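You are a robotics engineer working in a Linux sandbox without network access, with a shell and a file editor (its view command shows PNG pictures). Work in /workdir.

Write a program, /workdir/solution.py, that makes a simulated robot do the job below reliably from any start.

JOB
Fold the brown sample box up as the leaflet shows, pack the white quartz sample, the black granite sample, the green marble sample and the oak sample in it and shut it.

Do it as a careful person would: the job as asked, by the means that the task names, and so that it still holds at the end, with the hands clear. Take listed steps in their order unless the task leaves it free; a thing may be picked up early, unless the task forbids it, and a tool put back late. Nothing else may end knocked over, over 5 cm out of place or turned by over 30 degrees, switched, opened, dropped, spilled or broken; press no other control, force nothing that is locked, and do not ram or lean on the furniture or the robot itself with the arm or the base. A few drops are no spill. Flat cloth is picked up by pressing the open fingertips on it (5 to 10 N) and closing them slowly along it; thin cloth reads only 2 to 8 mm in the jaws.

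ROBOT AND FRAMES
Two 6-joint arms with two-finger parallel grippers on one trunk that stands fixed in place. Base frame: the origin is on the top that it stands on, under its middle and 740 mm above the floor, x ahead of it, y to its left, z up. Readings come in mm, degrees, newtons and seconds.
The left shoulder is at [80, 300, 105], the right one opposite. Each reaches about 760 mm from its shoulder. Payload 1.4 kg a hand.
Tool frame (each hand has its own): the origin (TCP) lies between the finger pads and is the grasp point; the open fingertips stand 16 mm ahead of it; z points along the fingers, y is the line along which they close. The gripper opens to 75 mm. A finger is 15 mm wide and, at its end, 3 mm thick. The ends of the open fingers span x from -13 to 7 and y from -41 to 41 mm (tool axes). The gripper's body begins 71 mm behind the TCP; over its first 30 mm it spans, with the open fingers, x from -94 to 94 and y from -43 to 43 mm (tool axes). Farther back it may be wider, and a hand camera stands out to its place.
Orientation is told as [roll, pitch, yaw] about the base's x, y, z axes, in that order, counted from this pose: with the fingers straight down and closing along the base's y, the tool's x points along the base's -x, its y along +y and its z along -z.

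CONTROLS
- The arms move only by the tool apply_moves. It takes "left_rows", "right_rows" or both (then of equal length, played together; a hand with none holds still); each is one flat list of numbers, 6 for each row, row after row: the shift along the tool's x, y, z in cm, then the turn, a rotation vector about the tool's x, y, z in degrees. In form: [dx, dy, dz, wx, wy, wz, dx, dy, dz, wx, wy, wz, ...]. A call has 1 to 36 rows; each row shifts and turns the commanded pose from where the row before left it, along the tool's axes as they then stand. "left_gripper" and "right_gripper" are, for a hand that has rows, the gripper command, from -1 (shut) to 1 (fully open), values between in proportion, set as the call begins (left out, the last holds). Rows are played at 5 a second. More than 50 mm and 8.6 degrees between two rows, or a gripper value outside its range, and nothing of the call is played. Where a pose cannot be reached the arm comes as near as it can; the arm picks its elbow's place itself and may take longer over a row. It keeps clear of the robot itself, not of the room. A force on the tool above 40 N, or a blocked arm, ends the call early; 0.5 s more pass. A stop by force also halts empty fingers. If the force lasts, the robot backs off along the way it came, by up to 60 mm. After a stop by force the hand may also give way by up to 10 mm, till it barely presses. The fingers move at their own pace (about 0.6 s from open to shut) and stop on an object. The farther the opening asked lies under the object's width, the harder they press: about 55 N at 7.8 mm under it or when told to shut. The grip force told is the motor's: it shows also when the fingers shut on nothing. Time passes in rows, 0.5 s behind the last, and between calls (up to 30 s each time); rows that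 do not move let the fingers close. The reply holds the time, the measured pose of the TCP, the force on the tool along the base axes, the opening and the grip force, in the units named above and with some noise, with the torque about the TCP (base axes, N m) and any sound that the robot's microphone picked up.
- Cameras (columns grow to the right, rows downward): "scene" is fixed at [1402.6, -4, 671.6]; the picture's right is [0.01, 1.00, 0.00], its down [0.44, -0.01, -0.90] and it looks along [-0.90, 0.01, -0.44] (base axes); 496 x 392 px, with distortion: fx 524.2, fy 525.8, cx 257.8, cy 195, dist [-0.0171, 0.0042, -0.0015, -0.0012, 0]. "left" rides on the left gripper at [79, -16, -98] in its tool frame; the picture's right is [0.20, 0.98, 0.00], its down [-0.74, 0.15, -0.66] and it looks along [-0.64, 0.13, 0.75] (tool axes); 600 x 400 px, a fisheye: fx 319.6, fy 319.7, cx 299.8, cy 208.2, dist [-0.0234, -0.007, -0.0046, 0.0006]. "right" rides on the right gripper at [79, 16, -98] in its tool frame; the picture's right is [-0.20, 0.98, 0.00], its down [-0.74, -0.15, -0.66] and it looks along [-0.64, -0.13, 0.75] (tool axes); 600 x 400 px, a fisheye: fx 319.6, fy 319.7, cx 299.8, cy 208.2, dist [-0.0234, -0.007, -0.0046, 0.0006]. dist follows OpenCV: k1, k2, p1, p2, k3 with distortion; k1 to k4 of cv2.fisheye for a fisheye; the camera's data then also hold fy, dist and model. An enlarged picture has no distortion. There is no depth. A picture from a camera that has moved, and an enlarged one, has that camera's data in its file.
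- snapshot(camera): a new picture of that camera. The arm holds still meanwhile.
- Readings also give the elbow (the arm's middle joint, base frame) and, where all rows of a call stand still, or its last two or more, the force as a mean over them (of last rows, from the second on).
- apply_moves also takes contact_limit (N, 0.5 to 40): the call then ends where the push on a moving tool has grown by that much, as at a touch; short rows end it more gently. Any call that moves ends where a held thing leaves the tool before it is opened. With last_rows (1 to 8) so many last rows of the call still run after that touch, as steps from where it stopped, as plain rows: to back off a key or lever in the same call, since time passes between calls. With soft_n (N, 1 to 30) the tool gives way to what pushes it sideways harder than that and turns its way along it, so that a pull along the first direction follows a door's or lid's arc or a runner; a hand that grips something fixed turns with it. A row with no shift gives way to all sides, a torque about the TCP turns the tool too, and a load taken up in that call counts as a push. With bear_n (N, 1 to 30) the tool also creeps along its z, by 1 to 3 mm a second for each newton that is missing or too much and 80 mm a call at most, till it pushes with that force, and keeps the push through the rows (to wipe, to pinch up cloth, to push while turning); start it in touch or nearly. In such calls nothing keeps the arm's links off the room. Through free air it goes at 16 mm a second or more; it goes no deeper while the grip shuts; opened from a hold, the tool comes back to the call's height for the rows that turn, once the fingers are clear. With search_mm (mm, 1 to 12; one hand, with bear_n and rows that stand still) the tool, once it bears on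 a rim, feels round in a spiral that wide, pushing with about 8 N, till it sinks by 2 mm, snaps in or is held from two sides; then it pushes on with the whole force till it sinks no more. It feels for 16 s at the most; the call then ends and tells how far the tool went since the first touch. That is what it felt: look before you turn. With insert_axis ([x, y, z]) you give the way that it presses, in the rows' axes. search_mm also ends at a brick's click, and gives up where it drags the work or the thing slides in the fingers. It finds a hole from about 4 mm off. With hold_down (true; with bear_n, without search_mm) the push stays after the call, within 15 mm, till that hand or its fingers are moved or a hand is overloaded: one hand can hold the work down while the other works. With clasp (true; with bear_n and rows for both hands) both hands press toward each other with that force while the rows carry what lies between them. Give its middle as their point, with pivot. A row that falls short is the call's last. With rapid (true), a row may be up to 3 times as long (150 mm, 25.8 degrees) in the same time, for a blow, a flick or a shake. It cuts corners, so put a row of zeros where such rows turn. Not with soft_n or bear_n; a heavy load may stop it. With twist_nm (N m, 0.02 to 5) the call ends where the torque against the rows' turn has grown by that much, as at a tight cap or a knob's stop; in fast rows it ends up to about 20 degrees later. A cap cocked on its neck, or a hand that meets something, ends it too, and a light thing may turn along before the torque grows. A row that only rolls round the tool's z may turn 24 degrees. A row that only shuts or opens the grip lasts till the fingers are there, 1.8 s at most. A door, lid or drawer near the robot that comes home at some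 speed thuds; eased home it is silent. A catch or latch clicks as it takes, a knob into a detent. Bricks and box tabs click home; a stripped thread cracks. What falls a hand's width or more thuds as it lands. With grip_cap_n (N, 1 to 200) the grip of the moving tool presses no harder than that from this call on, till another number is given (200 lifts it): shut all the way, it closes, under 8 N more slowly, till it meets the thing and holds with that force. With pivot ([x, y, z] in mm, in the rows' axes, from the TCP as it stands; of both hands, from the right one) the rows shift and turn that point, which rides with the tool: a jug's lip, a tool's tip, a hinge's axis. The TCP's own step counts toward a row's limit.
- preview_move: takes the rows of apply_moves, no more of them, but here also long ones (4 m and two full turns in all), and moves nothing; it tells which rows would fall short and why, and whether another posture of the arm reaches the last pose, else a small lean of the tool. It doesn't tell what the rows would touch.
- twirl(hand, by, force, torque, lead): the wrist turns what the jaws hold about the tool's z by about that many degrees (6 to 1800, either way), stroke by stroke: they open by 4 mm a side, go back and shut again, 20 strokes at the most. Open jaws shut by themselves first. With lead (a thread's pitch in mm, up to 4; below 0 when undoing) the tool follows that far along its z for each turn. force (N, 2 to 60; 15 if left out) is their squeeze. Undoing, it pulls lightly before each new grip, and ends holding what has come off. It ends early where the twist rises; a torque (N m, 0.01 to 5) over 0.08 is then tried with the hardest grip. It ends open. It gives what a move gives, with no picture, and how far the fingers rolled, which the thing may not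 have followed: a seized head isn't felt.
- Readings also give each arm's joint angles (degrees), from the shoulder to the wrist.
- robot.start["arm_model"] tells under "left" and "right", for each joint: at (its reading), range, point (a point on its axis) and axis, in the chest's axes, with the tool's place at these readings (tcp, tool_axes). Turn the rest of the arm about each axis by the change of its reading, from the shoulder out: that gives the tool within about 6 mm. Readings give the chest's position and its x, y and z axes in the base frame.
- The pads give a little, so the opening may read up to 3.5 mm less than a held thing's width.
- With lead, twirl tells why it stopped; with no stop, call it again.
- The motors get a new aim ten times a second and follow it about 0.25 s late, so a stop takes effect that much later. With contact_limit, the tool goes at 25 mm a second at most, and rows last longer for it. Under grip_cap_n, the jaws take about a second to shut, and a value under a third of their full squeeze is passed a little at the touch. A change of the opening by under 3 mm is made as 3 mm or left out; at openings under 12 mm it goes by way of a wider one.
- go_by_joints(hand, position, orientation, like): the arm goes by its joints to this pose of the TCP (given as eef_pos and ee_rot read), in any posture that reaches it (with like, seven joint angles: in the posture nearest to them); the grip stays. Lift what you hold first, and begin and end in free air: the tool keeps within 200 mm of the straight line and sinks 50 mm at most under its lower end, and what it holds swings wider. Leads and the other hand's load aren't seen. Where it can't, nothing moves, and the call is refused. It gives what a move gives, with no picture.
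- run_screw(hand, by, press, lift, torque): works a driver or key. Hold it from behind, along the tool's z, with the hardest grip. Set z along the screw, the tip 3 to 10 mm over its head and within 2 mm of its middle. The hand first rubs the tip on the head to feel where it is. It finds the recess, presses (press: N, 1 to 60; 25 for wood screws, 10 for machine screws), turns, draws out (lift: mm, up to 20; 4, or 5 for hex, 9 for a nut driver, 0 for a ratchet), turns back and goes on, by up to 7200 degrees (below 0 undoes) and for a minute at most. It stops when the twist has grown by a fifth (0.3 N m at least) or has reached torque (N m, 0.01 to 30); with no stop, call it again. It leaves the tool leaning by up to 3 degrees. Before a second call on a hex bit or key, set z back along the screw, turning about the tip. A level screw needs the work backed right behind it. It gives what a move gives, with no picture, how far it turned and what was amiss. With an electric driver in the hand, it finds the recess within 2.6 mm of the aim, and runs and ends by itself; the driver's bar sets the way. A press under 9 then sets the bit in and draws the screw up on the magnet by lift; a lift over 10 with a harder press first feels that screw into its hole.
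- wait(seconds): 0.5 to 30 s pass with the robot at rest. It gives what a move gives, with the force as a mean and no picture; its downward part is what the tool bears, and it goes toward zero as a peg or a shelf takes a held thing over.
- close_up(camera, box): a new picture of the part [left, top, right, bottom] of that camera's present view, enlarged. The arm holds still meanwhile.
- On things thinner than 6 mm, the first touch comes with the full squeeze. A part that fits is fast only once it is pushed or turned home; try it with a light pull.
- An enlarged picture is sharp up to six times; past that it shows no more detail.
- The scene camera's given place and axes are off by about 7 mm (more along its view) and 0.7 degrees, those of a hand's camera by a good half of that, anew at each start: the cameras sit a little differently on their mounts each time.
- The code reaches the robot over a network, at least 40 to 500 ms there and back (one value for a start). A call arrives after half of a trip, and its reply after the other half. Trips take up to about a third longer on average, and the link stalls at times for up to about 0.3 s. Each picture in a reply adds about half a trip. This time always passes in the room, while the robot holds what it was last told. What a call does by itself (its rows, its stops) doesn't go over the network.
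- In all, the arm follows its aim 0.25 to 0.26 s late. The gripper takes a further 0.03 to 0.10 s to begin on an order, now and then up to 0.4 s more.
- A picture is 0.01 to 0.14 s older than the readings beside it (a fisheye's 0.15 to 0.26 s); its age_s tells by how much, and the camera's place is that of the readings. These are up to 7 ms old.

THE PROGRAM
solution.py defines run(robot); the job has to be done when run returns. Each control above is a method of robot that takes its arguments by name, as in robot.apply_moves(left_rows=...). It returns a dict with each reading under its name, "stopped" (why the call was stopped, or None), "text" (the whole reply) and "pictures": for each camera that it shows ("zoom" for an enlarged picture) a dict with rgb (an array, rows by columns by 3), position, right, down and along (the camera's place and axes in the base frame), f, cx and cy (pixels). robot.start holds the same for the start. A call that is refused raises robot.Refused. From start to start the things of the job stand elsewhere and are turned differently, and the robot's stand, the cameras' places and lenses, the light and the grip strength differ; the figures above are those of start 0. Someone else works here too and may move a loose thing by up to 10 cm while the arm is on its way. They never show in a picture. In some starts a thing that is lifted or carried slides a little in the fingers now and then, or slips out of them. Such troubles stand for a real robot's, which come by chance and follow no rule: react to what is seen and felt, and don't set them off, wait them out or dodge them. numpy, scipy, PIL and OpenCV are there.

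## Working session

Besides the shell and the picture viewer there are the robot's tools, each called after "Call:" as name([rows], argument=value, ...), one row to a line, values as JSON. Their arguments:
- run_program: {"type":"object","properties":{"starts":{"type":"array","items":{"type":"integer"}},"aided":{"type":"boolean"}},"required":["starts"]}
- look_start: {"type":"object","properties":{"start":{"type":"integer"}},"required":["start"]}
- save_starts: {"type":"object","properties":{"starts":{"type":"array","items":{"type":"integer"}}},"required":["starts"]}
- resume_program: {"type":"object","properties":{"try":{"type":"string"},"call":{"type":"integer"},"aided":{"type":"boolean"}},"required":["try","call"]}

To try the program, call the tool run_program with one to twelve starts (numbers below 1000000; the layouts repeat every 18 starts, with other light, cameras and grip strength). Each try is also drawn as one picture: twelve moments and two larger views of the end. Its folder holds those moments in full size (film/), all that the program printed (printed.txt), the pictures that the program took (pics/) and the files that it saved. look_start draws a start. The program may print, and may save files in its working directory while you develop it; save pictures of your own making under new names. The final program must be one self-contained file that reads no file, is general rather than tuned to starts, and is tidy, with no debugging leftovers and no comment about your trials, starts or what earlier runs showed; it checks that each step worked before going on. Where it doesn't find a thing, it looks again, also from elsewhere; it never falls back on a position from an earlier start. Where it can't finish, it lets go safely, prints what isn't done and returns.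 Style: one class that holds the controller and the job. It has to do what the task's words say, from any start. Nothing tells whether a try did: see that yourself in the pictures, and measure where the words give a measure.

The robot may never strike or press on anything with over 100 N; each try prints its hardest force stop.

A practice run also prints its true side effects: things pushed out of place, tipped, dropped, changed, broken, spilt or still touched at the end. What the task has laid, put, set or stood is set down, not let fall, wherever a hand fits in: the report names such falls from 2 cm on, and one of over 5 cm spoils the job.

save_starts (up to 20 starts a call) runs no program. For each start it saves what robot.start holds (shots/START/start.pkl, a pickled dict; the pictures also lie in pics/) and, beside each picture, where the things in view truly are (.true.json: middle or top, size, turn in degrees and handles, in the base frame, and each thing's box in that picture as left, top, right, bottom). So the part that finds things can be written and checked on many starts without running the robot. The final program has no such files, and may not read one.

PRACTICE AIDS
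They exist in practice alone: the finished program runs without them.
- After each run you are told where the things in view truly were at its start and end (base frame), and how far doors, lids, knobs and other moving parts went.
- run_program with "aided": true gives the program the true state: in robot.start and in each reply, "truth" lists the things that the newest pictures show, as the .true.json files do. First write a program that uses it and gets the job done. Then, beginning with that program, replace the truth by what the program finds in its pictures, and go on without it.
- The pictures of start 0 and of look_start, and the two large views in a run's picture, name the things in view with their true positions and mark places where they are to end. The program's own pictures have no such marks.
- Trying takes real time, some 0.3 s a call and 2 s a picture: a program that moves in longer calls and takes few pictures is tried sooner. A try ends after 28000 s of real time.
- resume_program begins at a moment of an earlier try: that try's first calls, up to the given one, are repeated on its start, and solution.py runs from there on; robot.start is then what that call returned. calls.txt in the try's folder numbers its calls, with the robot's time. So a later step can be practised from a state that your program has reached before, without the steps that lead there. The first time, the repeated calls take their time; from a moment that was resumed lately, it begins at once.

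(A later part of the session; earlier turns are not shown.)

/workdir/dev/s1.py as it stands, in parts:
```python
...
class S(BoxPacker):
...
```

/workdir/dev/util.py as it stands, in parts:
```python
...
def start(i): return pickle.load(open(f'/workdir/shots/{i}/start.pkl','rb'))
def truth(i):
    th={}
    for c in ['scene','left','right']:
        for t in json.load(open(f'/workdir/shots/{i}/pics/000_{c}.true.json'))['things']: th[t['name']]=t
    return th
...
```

Call:
run_program(starts=[0,3,5,7,9,13], aided=true)

```text
start 0: the program ran to its end; ended at 60 s after 31 calls; force stops 0; side effects: none; picture: runs/060_start0/film.png
truly, at the start (base frame, mm): brown sample box middle [181.0, -24.0, 2.0], turned 44.0 degrees; white quartz sample middle [527.0, 187.0, 14.0], turned -154.0 degrees; brown sample box inside top [179.0, -23.0, 3.0], turned 44.0 degrees; black granite sample middle [410.0, 230.0, 14.0], turned -154.0 degrees; green marble sample middle [458.0, 147.0, 14.0], turned -146.0 degrees; oak sample middle [479.0, 270.0, 14.0], turned -153.0 degrees; blue sample tray middle [469.0, 209.0, 6.0], turned -150.0 degrees; brown sample box inner wall middle [288.0, -136.0, 2.0], turned to 0.0 degrees (shut 90.0, open 0.0); brown sample box wall top middle [269.0, -116.0, 2.0], turned to -0.0 degrees (shut 90.0, open 0.0); brown sample box front wall middle [250.0, -97.0, 2.0], turned to -0.0 degrees (shut 90.0, open 0.0); brown sample box left front ear middle [179.0, -167.0, 2.0], turned to -0.0 degrees (shut 90.0, open 0.0); brown sample box right back ear middle [183.0, 118.0, 2.0], turned to 0.0 degrees (shut 90.0, open 0.0); brown sample box right front ear middle [324.0, -28.0, 2.0], turned to -0.0 degrees (shut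 90.0, open 0.0); brown sample box right side middle [253.0, 46.0, 2.0], turned to -0.0 degrees (shut 90.0, open 0.0); brown sample box right lid wing middle [107.0, 182.0, 2.0], turned to 0.0 degrees (shut 90.0, open 0.0); brown sample box left side middle [108.0, -94.0, 2.0], turned to -0.0 degrees (shut 90.0, open 0.0)
truly, at the end (base frame, mm): brown sample box middle [181.0, -24.0, 2.0], turned 44.0 degrees; white quartz sample middle [527.0, 187.0, 14.0], turned -154.0 degrees; brown sample box inside top [179.0, -23.0, 3.0], turned 44.0 degrees; black granite sample middle [410.0, 230.0, 14.0], turned -154.0 degrees; green marble sample middle [458.0, 147.0, 14.0], turned -146.0 degrees; oak sample middle [479.0, 270.0, 14.0], turned -153.0 degrees; red t-shirt middle [114.0, 567.0, 34.0], its own corners (two of the hem, then the upper outer ends) [[150.0, 572.0, 1.0], [102.0, 538.0, 1.0], [69.0, 477.0, 1.0], [118.0, 633.0, 1.0]], the middle of its top edge [86.0, 545.0, 60.0], 17% lying open; brown sample box left front ear middle [179.0, -167.0, 2.0], turned to -0.0 degrees (shut 90.0, open 0.0); brown sample box inner wall middle [288.0, -136.0, 2.0], turned to 0.0 degrees (shut 90.0, open 0.0); blue sample tray middle [469.0, 209.0, 6.0], turned -150.0 degrees; brown sample box right lid wing middle [107.0, 182.0, 2.0], turned to 0.0 degrees (shut 90.0, open 0.0); brown sample box wall top middle [269.0, -116.0, 2.0], turned to -0.0 degrees (shut 90.0, open 0.0); brown sample box right back ear middle [183.0, 118.0, 2.0], turned to 0.0 degrees (shut 90.0, open 0.0); brown sample box front wall middle [250.0, -97.0, 2.0], turned to -0.0 degrees (shut 90.0, open 0.0); brown sample box left side middle [108.0, -94.0, 2.0], turned to -0.0 degrees (shut 90.0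, open 0.0); brown sample box right side middle [253.0, 46.0, 2.0], turned to -0.0 degrees (shut 90.0, open 0.0)
truly, parts that move: brown sample box inner wall turns from 90 (shut) to 0 (open) degrees: 0 at the start, 0 to 0 on the way, 0 at the end; brown sample box wall top turns from 90 (shut) to 0 (open) degrees: -0 at the start, -0 to -0 on the way, -0 at the end; brown sample box front wall turns from 90 (shut) to 0 (open) degrees: -0 at the start, -0 to -0 on the way, -0 at the end; brown sample box left front ear turns from 90 (shut) to 0 (open) degrees: -0 at the start, -0 to -0 on the way, -0 at the end; brown sample box right back ear turns from 90 (shut) to 0 (open) degrees: 0 at the start, 0 to 0 on the way, 0 at the end; brown sample box right front ear turns from 90 (shut) to 0 (open) degrees: -0 at the start, -0 to -0 on the way, -0 at the end; brown sample box right side turns from 90 (shut) to 0 (open) degrees: -0 at the start, -0 to -0 on the way, -0 at the end; brown sample box right lid wing turns from 90 (shut) to 0 (open) degrees: 0 at the start, 0 to 0 on the way, 0 at the end
[np.float64(57.92196416543132), np.float64(178.6894759270504), np.float64(354.739665539243), np.float64(310.49424520535234)]
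left 0 38 [177.   9.  95.]
left 70 45 [187. -30.  95.]
left -70 45 [161.  15.  95.]
right 0 38 [177. -29.  95.]
right 70 45 [223. -46.  95.]
right -70 43 [102. -48. 101.]

start 3: the program ran to its end; ended at 55 s after 31 calls; force stops 0; side effects: none; picture: runs/060_start3/film.png
truly, at the start (base frame, mm): brown sample box middle [250.0, -185.0, 2.0], turned 131.0 degrees; white quartz sample middle [430.0, 1.0, 14.0], turned 41.0 degrees; brown sample box inside top [248.0, -186.0, 3.0], turned 131.0 degrees; black granite sample middle [555.0, -11.0, 14.0], turned 41.0 degrees; green marble sample middle [487.0, 57.0, 14.0], turned 49.0 degrees; oak sample middle [498.0, -67.0, 14.0], turned 42.0 degrees; brown sample box left side middle [316.0, -260.0, 2.0], turned to -0.0 degrees (shut 90.0, open 0.0); brown sample box left front ear middle [393.0, -193.0, 2.0], turned to -0.0 degrees (shut 90.0, open 0.0); brown sample box left back ear middle [241.0, -326.0, 2.0], turned to 0.0 degrees (shut 90.0, open 0.0); brown sample box front wall middle [325.0, -118.0, 2.0], turned to -0.0 degrees (shut 90.0, open 0.0); brown sample box wall top middle [346.0, -100.0, 2.0], turned to -0.0 degrees (shut 90.0, open 0.0); brown sample box inner wall middle [366.0, -82.0, 2.0], turned to 0.0 degrees (shut 90.0, open 0.0); brown sample box back wall middle [174.0, -251.0, 2.0], turned to -0.0 degrees (shut 90.0, open 0.0); red t-shirt middle [184.0, 425.0, 34.0], its own corners (two of the hem, then the upper outer ends) [[221.0, 431.0, 1.0], [173.0, 397.0, 1.0], [140.0, 336.0, 1.0], [189.0, 491.0, 1.0]], the middle of its top edge [157.0, 403.0, 60.0], 17% lying open; brown sample box left lid wing middle [159.0, -384.0, 2.0], turned to 0.0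 degrees (shut 90.0, open 0.0); brown sample box right side middle [183.0, -109.0, 2.0], turned to -0.0 degrees (shut 90.0, open 0.0)
truly, at the end (base frame, mm): brown sample box middle [250.0, -185.0, 2.0], turned 131.0 degrees; white quartz sample middle [430.0, 1.0, 14.0], turned 41.0 degrees; brown sample box inside top [248.0, -186.0, 3.0], turned 131.0 degrees; black granite sample middle [555.0, -11.0, 14.0], turned 41.0 degrees; green marble sample middle [487.0, 57.0, 14.0], turned 49.0 degrees; oak sample middle [498.0, -67.0, 14.0], turned 42.0 degrees; red t-shirt middle [184.0, 425.0, 34.0], its own corners (two of the hem, then the upper outer ends) [[221.0, 431.0, 1.0], [173.0, 397.0, 1.0], [140.0, 336.0, 1.0], [189.0, 491.0, 1.0]], the middle of its top edge [157.0, 403.0, 60.0], 17% lying open; brown sample box left back ear middle [241.0, -326.0, 2.0], turned to 0.0 degrees (shut 90.0, open 0.0); brown sample box left lid wing middle [159.0, -384.0, 2.0], turned to 0.0 degrees (shut 90.0, open 0.0); brown sample box left side middle [316.0, -260.0, 2.0], turned to -0.0 degrees (shut 90.0, open 0.0); brown sample box back wall middle [174.0, -251.0, 2.0], turned to -0.0 degrees (shut 90.0, open 0.0); brown sample box lid middle [102.0, -314.0, 2.0], turned to 0.0 degrees (shut 90.0, open 0.0); brown sample box left front ear middle [393.0, -193.0, 2.0], turned to -0.0 degrees (shut 90.0, open 0.0); brown sample box lid flap middle [34.0, -374.0, 2.0], turned to 0.0 degrees (shut 90.0, open 0.0); brown sample box right lid wing middle [40.0, -248.0, 2.0], turned to 0.0 degrees (shut 90.0, open 0.0); brown sample box right back ear middle [108.0, -175.0, 2.0], turned to 0.0 degrees (shut 90.0, open 0.0)
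truly, parts that move: brown sample box left side turns from 90 (shut) to 0 (open) degrees: -0 at the start, -0 to -0 on the way, -0 at the end; brown sample box left front ear turns from 90 (shut) to 0 (open) degrees: -0 at the start, -0 to -0 on the way, -0 at the end; brown sample box left back ear turns from 90 (shut) to 0 (open) degrees: 0 at the start, 0 to 0 on the way, 0 at the end; brown sample box front wall turns from 90 (shut) to 0 (open) degrees: -0 at the start, -0 to -0 on the way, -0 at the end; brown sample box wall top turns from 90 (shut) to 0 (open) degrees: -0 at the start, -0 to -0 on the way, -0 at the end; brown sample box inner wall turns from 90 (shut) to 0 (open) degrees: 0 at the start, 0 to 0 on the way, 0 at the end; brown sample box back wall turns from 90 (shut) to 0 (open) degrees: -0 at the start, -0 to -0 on the way, -0 at the end; brown sample box left lid wing turns from 90 (shut) to 0 (open) degrees: 0 at the start, 0 to 0 on the way, 0 at the end
[np.float64(154.01519164926353), np.float64(146.6016653434626), np.float64(368.568696043406), np.float64(291.59003975608124)]
left 0 36 [ 225. -121.  100.]
left 70 44 [ 234. -129.  115.]
left -70 43 [ 222. -171.  114.]
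right 0 38 [ 230. -219.   95.]
right 70 45 [ 291. -176.   95.]
right -70 44 [ 183. -226.   95.]

start 5: the program ran to its end; ended at 57 s after 31 calls; force stops 0; side effects: none; picture: runs/060_start5/film.png
truly, at the start (base frame, mm): brown sample box middle [244.0, 43.0, 2.0], turned -115.0 degrees; white quartz sample middle [189.0, -234.0, 14.0], turned 24.0 degrees; black granite sample middle [305.0, -282.0, 14.0], turned 24.0 degrees; green marble sample middle [260.0, -197.0, 14.0], turned 32.0 degrees; oak sample middle [234.0, -319.0, 14.0], turned 25.0 degrees; box leaflet middle [354.0, 428.0, 133.0], turned -85.0 degrees; blue sample tray middle [247.0, -258.0, 6.0], turned 28.0 degrees; brown sample box right lid wing middle [386.0, -124.0, 2.0], turned to 0.0 degrees (shut 90.0, open 0.0); brown sample box right back ear middle [292.0, -91.0, 2.0], turned to 0.0 degrees (shut 90.0, open 0.0); brown sample box lid flap middle [504.0, -79.0, 2.0], turned to 0.0 degrees (shut 90.0, open 0.0); brown sample box lid middle [422.0, -41.0, 2.0], turned to 0.0 degrees (shut 90.0, open 0.0); red t-shirt middle [670.0, -331.0, 34.0], its own corners (two of the hem, then the upper outer ends) [[648.0, -361.0, 1.0], [659.0, -303.0, 1.0], [638.0, -237.0, 1.0], [714.0, -381.0, 1.0]], the middle of its top edge [674.0, -296.0, 60.0], 17% lying open; brown sample box left front ear middle [194.0, 177.0, 2.0], turned to -0.0 degrees (shut 90.0, open 0.0); brown sample box back wall middle [335.0, 0.0, 2.0], turned to -0.0 degrees (shut 90.0, open 0.0); brown sample box right side middle [201.0, -48.0, 2.0], turned to -0.0 degrees (shut 90.0, open 0.0); brown sample box left side middle [287.0, 134.0, 2.0], turned to -0.0 degrees (shut 90.0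, open 0.0)
truly, at the end (base frame, mm): brown sample box middle [244.0, 43.0, 2.0], turned -115.0 degrees; white quartz sample middle [189.0, -234.0, 14.0], turned 24.0 degrees; brown sample box inside top [245.0, 42.0, 3.0], turned -115.0 degrees; black granite sample middle [305.0, -282.0, 14.0], turned 24.0 degrees; green marble sample middle [260.0, -197.0, 14.0], turned 32.0 degrees; oak sample middle [234.0, -319.0, 14.0], turned 25.0 degrees; box leaflet middle [372.0, 426.0, 133.0], turned -84.0 degrees; blue sample tray middle [247.0, -258.0, 6.0], turned 28.0 degrees; brown sample box left front ear middle [194.0, 177.0, 2.0], turned to -0.0 degrees (shut 90.0, open 0.0); brown sample box left side middle [287.0, 134.0, 2.0], turned to -0.0 degrees (shut 90.0, open 0.0); brown sample box right lid wing middle [386.0, -124.0, 2.0], turned to 0.0 degrees (shut 90.0, open 0.0); brown sample box right back ear middle [292.0, -91.0, 2.0], turned to 0.0 degrees (shut 90.0, open 0.0); brown sample box left back ear middle [377.0, 91.0, 2.0], turned to 0.0 degrees (shut 90.0, open 0.0); brown sample box wall top middle [128.0, 97.0, 2.0], turned to -0.0 degrees (shut 90.0, open 0.0); brown sample box front wall middle [153.0, 86.0, 2.0], turned to -0.0 degrees (shut 90.0, open 0.0); brown sample box inner wall middle [104.0, 109.0, 2.0], turned to 0.0 degrees (shut 90.0, open 0.0)
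truly, parts that move: brown sample box right lid wing turns from 90 (shut) to 0 (open) degrees: 0 at the start, 0 to 0 on the way, 0 at the end; brown sample box right back ear turns from 90 (shut) to 0 (open) degrees: 0 at the start, 0 to 0 on the way, 0 at the end; brown sample box lid flap turns from 90 (shut) to 0 (open) degrees: 0 at the start, 0 to 0 on the way, 0 at the end; brown sample box lid turns from 90 (shut) to 0 (open) degrees: 0 at the start, 0 to 0 on the way, 0 at the end; brown sample box left front ear turns from 90 (shut) to 0 (open) degrees: -0 at the start, -0 to -0 on the way, -0 at the end; brown sample box back wall turns from 90 (shut) to 0 (open) degrees: -0 at the start, -0 to -0 on the way, -0 at the end; brown sample box right side turns from 90 (shut) to 0 (open) degrees: -0 at the start, -0 to -0 on the way, -0 at the end; brown sample box left side turns from 90 (shut) to 0 (open) degrees: -0 at the start, -0 to -0 on the way, -0 at the end
[np.float64(120.51126119518761), np.float64(181.10862967082338), np.float64(382.974764143124), np.float64(279.286471977736)]
left 0 38 [266.  56.  95.]
left 70 45 [199.  68.  95.]
left -70 44 [309.  53. 121.]
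right 0 37 [249. -18. 114.]
right 70 44 [237.  25. 121.]
right -70 44 [253. -10. 115.]

start 7: the program ran to its end; ended at 48 s after 25 calls; force stops 0; side effects: none; picture: runs/060_start7/film.png
truly, at the start (base frame, mm): brown sample box middle [158.0, -195.0, 2.0], turned 139.0 degrees; white quartz sample middle [395.0, 144.0, 14.0], turned 144.0 degrees; brown sample box inside top [157.0, -197.0, 3.0], turned 139.0 degrees; black granite sample middle [379.0, 268.0, 14.0], turned 144.0 degrees; green marble sample middle [328.0, 187.0, 14.0], turned 152.0 degrees; oak sample middle [446.0, 226.0, 14.0], turned 145.0 degrees; blue sample tray middle [387.0, 206.0, 6.0], turned 148.0 degrees; brown sample box left front ear middle [301.0, -184.0, 2.0], turned to -0.0 degrees (shut 90.0, open 0.0); brown sample box left side middle [233.0, -262.0, 2.0], turned to -0.0 degrees (shut 90.0, open 0.0); brown sample box left back ear middle [167.0, -337.0, 2.0], turned to 0.0 degrees (shut 90.0, open 0.0); brown sample box front wall middle [224.0, -120.0, 2.0], turned to -0.0 degrees (shut 90.0, open 0.0); brown sample box wall top middle [242.0, -99.0, 2.0], turned to -0.0 degrees (shut 90.0, open 0.0); brown sample box inner wall middle [260.0, -79.0, 2.0], turned to 0.0 degrees (shut 90.0, open 0.0); brown sample box back wall middle [91.0, -271.0, 2.0], turned to -0.0 degrees (shut 90.0, open 0.0); brown sample box left lid wing middle [95.0, -405.0, 2.0], turned to 0.0 degrees (shut 90.0, open 0.0); brown sample box right front ear middle [149.0, -52.0, 2.0], turned to -0.0 degrees (shut 90.0, open 0.0)
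truly, at the end (base frame, mm): brown sample box middle [158.0, -195.0, 2.0], turned 139.0 degrees; white quartz sample middle [395.0, 144.0, 14.0], turned 144.0 degrees; brown sample box inside top [157.0, -197.0, 3.0], turned 139.0 degrees; black granite sample middle [379.0, 268.0, 14.0], turned 144.0 degrees; green marble sample middle [328.0, 187.0, 14.0], turned 152.0 degrees; oak sample middle [446.0, 226.0, 14.0], turned 145.0 degrees; brown sample box left back ear middle [167.0, -337.0, 2.0], turned to 0.0 degrees (shut 90.0, open 0.0); brown sample box left side middle [233.0, -262.0, 2.0], turned to -0.0 degrees (shut 90.0, open 0.0); brown sample box left lid wing middle [95.0, -405.0, 2.0], turned to 0.0 degrees (shut 90.0, open 0.0); red t-shirt middle [78.0, 531.0, 34.0], its own corners (two of the hem, then the upper outer ends) [[115.0, 537.0, 1.0], [67.0, 503.0, 1.0], [34.0, 442.0, 1.0], [83.0, 598.0, 1.0]], the middle of its top edge [51.0, 509.0, 60.0], 17% lying open; blue sample tray middle [387.0, 206.0, 6.0], turned 148.0 degrees; brown sample box left front ear middle [301.0, -184.0, 2.0], turned to -0.0 degrees (shut 90.0, open 0.0); brown sample box back wall middle [91.0, -271.0, 2.0], turned to -0.0 degrees (shut 90.0, open 0.0); brown sample box lid middle [29.0, -343.0, 2.0], turned to 0.0 degrees (shut 90.0, open 0.0); brown sample box front wall middle [224.0, -120.0, 2.0], turned to -0.0 degrees (shut 90.0, open 0.0); brown sample box lid flap middle [-31.0, -412.0, 2.0], turned to 0.0 degrees (shut 90.0, open 0.0)
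truly, parts that move: brown sample box left front ear turns from 90 (shut) to 0 (open) degrees: -0 at the start, -0 to -0 on the way, -0 at the end; brown sample box left side turns from 90 (shut) to 0 (open) degrees: -0 at the start, -0 to -0 on the way, -0 at the end; brown sample box left back ear turns from 90 (shut) to 0 (open) degrees: 0 at the start, 0 to 0 on the way, 0 at the end; brown sample box front wall turns from 90 (shut) to 0 (open) degrees: -0 at the start, -0 to -0 on the way, -0 at the end; brown sample box wall top turns from 90 (shut) to 0 (open) degrees: -0 at the start, -0 to -0 on the way, -0 at the end; brown sample box inner wall turns from 90 (shut) to 0 (open) degrees: 0 at the start, 0 to 0 on the way, 0 at the end; brown sample box back wall turns from 90 (shut) to 0 (open) degrees: -0 at the start, -0 to -0 on the way, -0 at the end; brown sample box left lid wing turns from 90 (shut) to 0 (open) degrees: 0 at the start, 0 to 0 on the way, 0 at the end
[np.float64(165.4793136098371), np.float64(173.62113629177264), np.float64(421.00675864619086), np.float64(295.62387139762905)]
left 0 36 [ 148. -132.  100.]
left 70 44 [ 146. -129.  115.]
left -70 39 [ 142. -177.  107.]
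right 0 -3 [ 138. -241.  123.]
right 70 45 [ 199. -178.   95.]
right -70 -3 [ 101. -266.  123.]

start 9: the program ran to its end; ended at 48 s after 31 calls; force stops 0; side effects: none; picture: runs/060_start9/film.png
truly, at the start (base frame, mm): brown sample box middle [307.0, -93.0, 2.0], turned 17.0 degrees; white quartz sample middle [560.0, 67.0, 14.0], turned -148.0 degrees; brown sample box inside top [307.0, -91.0, 3.0], turned 17.0 degrees; black granite sample middle [439.0, 97.0, 14.0], turned -148.0 degrees; green marble sample middle [495.0, 20.0, 14.0], turned -140.0 degrees; oak sample middle [503.0, 144.0, 14.0], turned -147.0 degrees; brown sample box inner wall middle [353.0, -241.0, 2.0], turned to 0.0 degrees (shut 90.0, open 0.0); brown sample box wall top middle [345.0, -216.0, 2.0], turned to -0.0 degrees (shut 90.0, open 0.0); brown sample box front wall middle [337.0, -189.0, 2.0], turned to -0.0 degrees (shut 90.0, open 0.0); brown sample box right front ear middle [434.0, -161.0, 2.0], turned to -0.0 degrees (shut 90.0, open 0.0); brown sample box left front ear middle [242.0, -221.0, 2.0], turned to -0.0 degrees (shut 90.0, open 0.0); brown sample box right lid wing middle [335.0, 124.0, 2.0], turned to 0.0 degrees (shut 90.0, open 0.0); brown sample box lid flap middle [223.0, 181.0, 2.0], turned to 0.0 degrees (shut 90.0, open 0.0); brown sample box right side middle [404.0, -63.0, 2.0], turned to -0.0 degrees (shut 90.0, open 0.0); red t-shirt middle [184.0, 425.0, 34.0], its own corners (two of the hem, then the upper outer ends) [[221.0, 431.0, 1.0], [173.0, 397.0, 1.0], [140.0, 336.0, 1.0], [189.0, 491.0, 1.0]], the middle of its top edge [157.0, 403.0, 60.0], 17% lying open; blue sample tray middle [499.0, 82.0,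 6.0], turned -144.0 degrees
truly, at the end (base frame, mm): brown sample box middle [307.0, -93.0, 2.0], turned 17.0 degrees; white quartz sample middle [560.0, 67.0, 14.0], turned -148.0 degrees; brown sample box inside top [307.0, -91.0, 3.0], turned 17.0 degrees; black granite sample middle [439.0, 97.0, 14.0], turned -148.0 degrees; green marble sample middle [495.0, 20.0, 14.0], turned -140.0 degrees; oak sample middle [503.0, 144.0, 14.0], turned -147.0 degrees; red t-shirt middle [184.0, 425.0, 34.0], its own corners (two of the hem, then the upper outer ends) [[221.0, 431.0, 1.0], [173.0, 397.0, 1.0], [140.0, 336.0, 1.0], [189.0, 491.0, 1.0]], the middle of its top edge [157.0, 403.0, 60.0], 17% lying open; brown sample box inner wall middle [353.0, -241.0, 2.0], turned to 0.0 degrees (shut 90.0, open 0.0); brown sample box left front ear middle [242.0, -221.0, 2.0], turned to -0.0 degrees (shut 90.0, open 0.0); brown sample box wall top middle [345.0, -216.0, 2.0], turned to -0.0 degrees (shut 90.0, open 0.0); brown sample box front wall middle [337.0, -189.0, 2.0], turned to -0.0 degrees (shut 90.0, open 0.0); brown sample box lid flap middle [223.0, 181.0, 2.0], turned to 0.0 degrees (shut 90.0, open 0.0); brown sample box left side middle [211.0, -123.0, 2.0], turned to -0.0 degrees (shut 90.0, open 0.0); brown sample box right front ear middle [434.0, -161.0, 2.0], turned to -0.0 degrees (shut 90.0, open 0.0); brown sample box right lid wing middle [335.0, 124.0, 2.0], turned to 0.0 degrees (shut 90.0, open 0.0); brown sample box lid middle [250.0, 94.0, 2.0], turned to 0.0 degrees (shut 90.0, open 0.0)
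truly, parts that move: brown sample box inner wall turns from 90 (shut) to 0 (open) degrees: 0 at the start, 0 to 0 on the way, 0 at the end; brown sample box wall top turns from 90 (shut) to 0 (open) degrees: -0 at the start, -0 to -0 on the way, -0 at the end; brown sample box front wall turns from 90 (shut) to 0 (open) degrees: -0 at the start, -0 to -0 on the way, -0 at the end; brown sample box right front ear turns from 90 (shut) to 0 (open) degrees: -0 at the start, -0 to -0 on the way, -0 at the end; brown sample box left front ear turns from 90 (shut) to 0 (open) degrees: -0 at the start, -0 to -0 on the way, -0 at the end; brown sample box right lid wing turns from 90 (shut) to 0 (open) degrees: 0 at the start, 0 to 0 on the way, 0 at the end; brown sample box lid flap turns from 90 (shut) to 0 (open) degrees: 0 at the start, 0 to 0 on the way, 0 at the end; brown sample box right side turns from 90 (shut) to 0 (open) degrees: -0 at the start, -0 to -0 on the way, -0 at the end
[np.float64(169.7191048791983), np.float64(206.30363191264647), np.float64(349.01833926317727), np.float64(261.422464206305)]
left 0 37 [286. -21. 114.]
left 70 44 [273. -90. 115.]
left -70 44 [304.  -2. 121.]
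right 0 38 [301. -96.  95.]
right 70 45 [ 335. -132.   95.]
right -70 45 [270. -45.  95.]

start 13: the program ran to its end; ended at 49 s after 31 calls; force stops 0; side effects: none; picture: runs/060_start13/film.png
truly, at the start (base frame, mm): brown sample box middle [174.0, -13.0, 2.0], turned -3.0 degrees; white quartz sample middle [231.0, -370.0, 14.0], turned 7.0 degrees; brown sample box inside top [174.0, -12.0, 3.0], turned -3.0 degrees; black granite sample middle [327.0, -448.0, 14.0], turned 7.0 degrees; green marble sample middle [309.0, -354.0, 14.0], turned 15.0 degrees; oak sample middle [249.0, -464.0, 14.0], turned 8.0 degrees; box leaflet middle [427.0, 208.0, 133.0], turned -96.0 degrees; brown sample box right lid wing middle [274.0, 182.0, 2.0], turned to 0.0 degrees (shut 90.0, open 0.0); brown sample box lid flap middle [187.0, 274.0, 2.0], turned to 0.0 degrees (shut 90.0, open 0.0); brown sample box lid middle [183.0, 183.0, 2.0], turned to 0.0 degrees (shut 90.0, open 0.0); brown sample box right back ear middle [279.0, 82.0, 2.0], turned to 0.0 degrees (shut 90.0, open 0.0); blue sample tray middle [279.0, -409.0, 6.0], turned 11.0 degrees; brown sample box left lid wing middle [93.0, 190.0, 2.0], turned to 0.0 degrees (shut 90.0, open 0.0); brown sample box back wall middle [179.0, 87.0, 2.0], turned to -0.0 degrees (shut 90.0, open 0.0); brown sample box left back ear middle [78.0, 91.0, 2.0], turned to 0.0 degrees (shut 90.0, open 0.0); brown sample box right side middle [275.0, -18.0, 2.0], turned to -0.0 degrees (shut 90.0, open 0.0)
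truly, at the end (base frame, mm): brown sample box middle [174.0, -13.0, 2.0], turned -3.0 degrees; white quartz sample middle [231.0, -370.0, 14.0], turned 7.0 degrees; brown sample box inside top [174.0, -12.0, 3.0], turned -3.0 degrees; black granite sample middle [327.0, -448.0, 14.0], turned 7.0 degrees; green marble sample middle [309.0, -354.0, 14.0], turned 15.0 degrees; oak sample middle [249.0, -464.0, 14.0], turned 8.0 degrees; blue sample tray middle [279.0, -409.0, 6.0], turned 11.0 degrees; box leaflet middle [427.0, 208.0, 133.0], turned -96.0 degrees; brown sample box lid flap middle [187.0, 274.0, 2.0], turned to 0.0 degrees (shut 90.0, open 0.0); brown sample box right lid wing middle [274.0, 182.0, 2.0], turned to 0.0 degrees (shut 90.0, open 0.0); brown sample box lid middle [183.0, 183.0, 2.0], turned to 0.0 degrees (shut 90.0, open 0.0); brown sample box inner wall middle [167.0, -168.0, 2.0], turned to 0.0 degrees (shut 90.0, open 0.0); brown sample box left lid wing middle [93.0, 190.0, 2.0], turned to 0.0 degrees (shut 90.0, open 0.0); brown sample box right front ear middle [270.0, -120.0, 2.0], turned to -0.0 degrees (shut 90.0, open 0.0); brown sample box wall top middle [168.0, -141.0, 2.0], turned to -0.0 degrees (shut 90.0, open 0.0); brown sample box front wall middle [170.0, -114.0, 2.0], turned to -0.0 degrees (shut 90.0, open 0.0)
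truly, parts that move: brown sample box right lid wing turns from 90 (shut) to 0 (open) degrees: 0 at the start, 0 to 0 on the way, 0 at the end; brown sample box lid flap turns from 90 (shut) to 0 (open) degrees: 0 at the start, 0 to 0 on the way, 0 at the end; brown sample box lid turns from 90 (shut) to 0 (open) degrees: 0 at the start, 0 to 0 on the way, 0 at the end; brown sample box right back ear turns from 90 (shut) to 0 (open) degrees: 0 at the start, 0 to 0 on the way, 0 at the end; brown sample box left lid wing turns from 90 (shut) to 0 (open) degrees: 0 at the start, 0 to 0 on the way, 0 at the end; brown sample box back wall turns from 90 (shut) to 0 (open) degrees: -0 at the start, -0 to -0 on the way, -0 at the end; brown sample box left back ear turns from 90 (shut) to 0 (open) degrees: 0 at the start, 0 to 0 on the way, 0 at the end; brown sample box right side turns from 90 (shut) to 0 (open) degrees: -0 at the start, -0 to -0 on the way, -0 at the end
[np.float64(125.40524355027259), np.float64(137.52280721545256), np.float64(419.63434443023766), np.float64(364.58944069503)]
left 0 38 [185.  26.  95.]
left 70 45 [158. -26.  95.]
left -70 45 [199.  46.  95.]
right 0 38 [185. -12.  95.]
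right 70 45 [194. -41.  95.]
right -70 45 [163.  31.  95.]
```

```bash
cd /workdir; cat > /tmp/a.py <<'E'
import sys; sys.path.insert(0,'dev')
from util import *
for i in range(18):
    s=start(i); print(i,s['left_eef_pos'],s['left_ee_rot'],s['right_eef_pos'],s['right_ee_rot'])
print(truth(5)['box leaflet'],truth(13)['box leaflet'])
E
python3 /tmp/a.py; ls -la --time-style=full-iso runs/060_*/log.pkl runs/060_*/pics/000_scene.png | awk '{print $7,$9}'
```

```text
0 [396.8, 296.8, 113.2] [-0.2, 1.4, 0.0] [398.0, -297.4, 119.9] [0.1, 1.6, 0.0]
1 [396.5, 297.4, 114.8] [-0.1, 1.6, 0.0] [396.4, -297.0, 122.2] [0.2, 2.0, 0.1]
2 [397.2, 296.8, 118.4] [-0.2, 1.3, -0.1] [398.4, -297.5, 125.2] [0.1, 1.5, -0.1]
3 [397.2, 297.1, 115.3] [-0.2, 1.4, 0.0] [396.9, -297.0, 121.9] [0.3, 1.8, 0.0]
4 [397.2, 296.8, 116.3] [-0.3, 1.3, 0.0] [396.5, -297.0, 123.6] [0.1, 1.7, 0.0]
5 [237.0, 460.5, 116.4] [-0.7, 0.7, 0.1] [397.6, -297.1, 120.0] [0.1, 1.8, 0.0]
6 [397.0, 297.2, 112.7] [-0.2, 1.3, 0.1] [398.3, -297.0, 119.6] [0.1, 1.5, 0.0]
7 [397.4, 296.9, 114.6] [-0.2, 1.3, 0.0] [397.8, -297.5, 121.3] [0.2, 1.6, -0.1]
8 [397.6, 296.9, 114.3] [-0.2, 1.2, -0.1] [397.7, -297.2, 121.4] [0.2, 1.6, 0.1]
9 [399.0, 297.2, 117.9] [0.0, 1.0, 0.1] [397.9, -297.0, 120.0] [0.2, 1.7, 0.0]
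10 [397.1, 297.0, 127.1] [-0.3, 1.4, 0.0] [398.6, -296.8, 124.2] [0.2, 1.0, 0.0]
11 [397.0, 297.2, 114.2] [-0.1, 1.4, 0.0] [397.9, -297.0, 121.1] [0.2, 1.7, 0.0]
12 [396.7, 296.7, 112.7] [-0.2, 1.5, 0.0] [397.2, -296.6, 119.2] [0.3, 1.8, 0.1]
13 [305.5, 297.7, 127.2] [0.0, 1.0, 0.0] [187.0, -628.3, 119.9] [-0.8, 0.3, -0.2]
14 [398.4, 296.8, 101.7] [-0.2, 1.0, 0.0] [397.3, -297.3, 122.1] [0.1, 1.7, 0.0]
15 [397.2, 297.4, 127.3] [-0.1, 1.4, 0.1] [397.4, -297.0, 126.1] [0.1, 1.4, 0.0]
16 [398.2, 296.5, 113.2] [-0.3, 1.1, -0.1] [398.7, -297.1, 119.7] [0.2, 1.5, 0.0]
17 [397.1, 297.0, 113.6] [-0.2, 1.4, 0.0] [397.8, -296.8, 120.4] [0.2, 1.8, -0.1]
{'name': 'box leaflet', 'centre': [354.0, 428.0, 133.0], 'size': [420.0, 193.0, 265.0], 'yaw': -85.0, 'tilt': 0, 'foot_top_z': [0.0, 265.0]} {'name': 'box leaflet', 'centre': [427.0, 208.0, 133.0], 'size': [420.0, 193.0, 265.0], 'yaw': -96.0, 'tilt': 0, 'foot_top_z': [0.0, 265.0], 'box': [628, 222, 644, 249]}
04:59:04.541602018 runs/060_start0/log.pkl
00:00:00.000000000 runs/060_start0/pics/000_scene.png
04:58:45.654448568 runs/060_start13/log.pkl
00:00:00.000000000 runs/060_start13/pics/000_scene.png
04:58:54.860730253 runs/060_start3/log.pkl
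00:00:00.000000000 runs/060_start3/pics/000_scene.png
04:58:54.243876232 runs/060_start5/log.pkl
00:00:00.000000000 runs/060_start5/pics/000_scene.png
04:59:58.751777882 runs/060_start7/log.pkl
00:00:00.000000000 runs/060_start7/pics/000_scene.png
05:00:07.905631219 runs/060_start9/log.pkl
00:00:00.000000000 runs/060_start9/pics/000_scene.png
```

View /workdir/runs/060_start5/film.png

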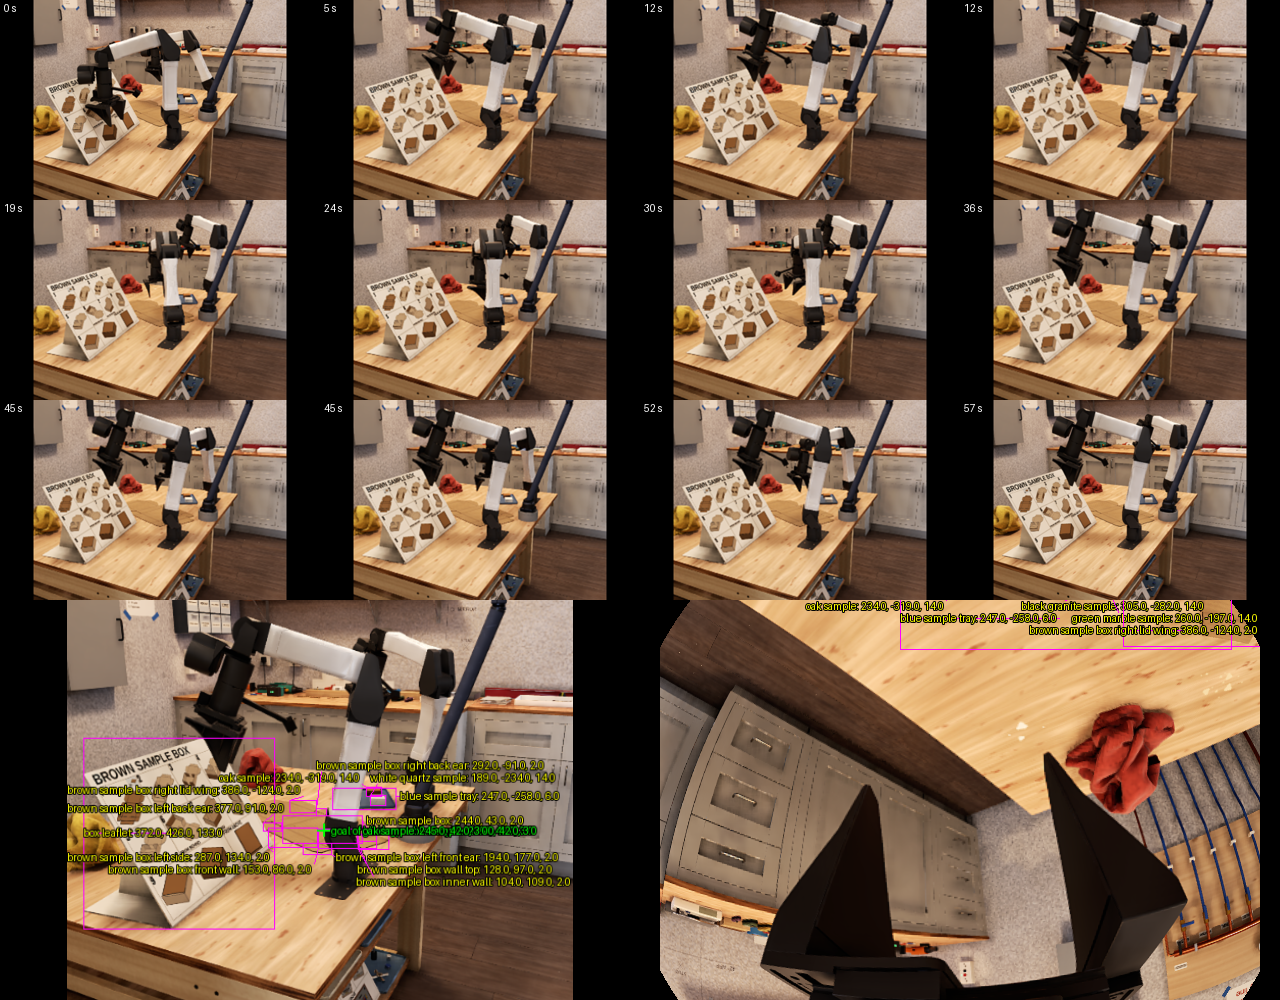

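```bash
cd /workdir
cat > dev/logs.py <<'E'
import pickle,glob,cv2,numpy as np
def load(run):
    L=pickle.load(open(sorted(glob.glob(f'/workdir/runs/{run}/log.pkl'))[-1],'rb'))
    for e in L:
        if 'pic' in e: e['pic']['rgb']=cv2.imdecode(np.frombuffer(e['pic']['rgb'],np.uint8),1)
    return L
def sheet(ims,cols=3,W=1500,path='/workdir/pics/tmp.png'):
    w=W//cols; h=max(int(i.shape[0]*w/i.shape[1]) for i in ims); h=min(h,int(w*1.2)); S=np.zeros((h*((len(ims)+cols-1)//cols),w*cols,3),np.uint8)
    for k,i in enumerate(ims):
        s=min(w/i.shape[1],h/i.shape[0]); i=cv2.resize(i,(int(i.shape[1]*s),int(i.shape[0]*s)),interpolation=cv2.INTER_AREA if s<1 else cv2.INTER_CUBIC)
        if i.ndim==2: i=np.dstack([i]*3)
        S[h*(k//cols):h*(k//cols)+i.shape[0],w*(k%cols):w*(k%cols)+i.shape[1]]=i
    cv2.imwrite(path,S[...,::-1])
E
cat > /tmp/a.py <<'E'
import sys; sys.path.insert(0,'dev')
from logs import *
ims=[]
for r in (9,13,5):
    L=load(f'060_start{r}'); ims+=[e['pic']['rgb'] for e in L[:5]]; print({k:v for k,v in L[0]['pic'].items() if k!='rgb'},L[0]['pic']['rgb'].shape)
sheet(ims,5,1900)
E
python3 /tmp/a.py
```

```text
{'position': array([  174.5, -1917.1,   453. ]), 'right': array([ 0.9995, -0.032 ,  0.    ]), 'down': array([-0.0057, -0.1795, -0.9837]), 'along': array([ 0.0315,  0.9832, -0.1796]), 'f': 1448.7, 'cx': 243.4, 'cy': 86.5, 'age_s': 0.054} (388, 496, 3)
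{'position': array([-264.9,  224.4, 1409.4]), 'right': array([-0.5101, -0.8601,  0.    ]), 'down': array([-0.7758,  0.4602, -0.4317]), 'along': array([ 0.3713, -0.2202, -0.902 ]), 'f': 880.1, 'cx': 222.7, 'cy': 99.3, 'age_s': 0.039} (388, 496, 3)
{'position': array([-341.7, 1254.4,  469.4]), 'right': array([-0.9059, -0.4234,  0.    ]), 'down': array([-0.1153,  0.2468, -0.9622]), 'along': array([ 0.4074, -0.8717, -0.2724]), 'f': 988.4, 'cx': 259.1, 'cy': 127.4, 'age_s': 0.052} (388, 496, 3)
```

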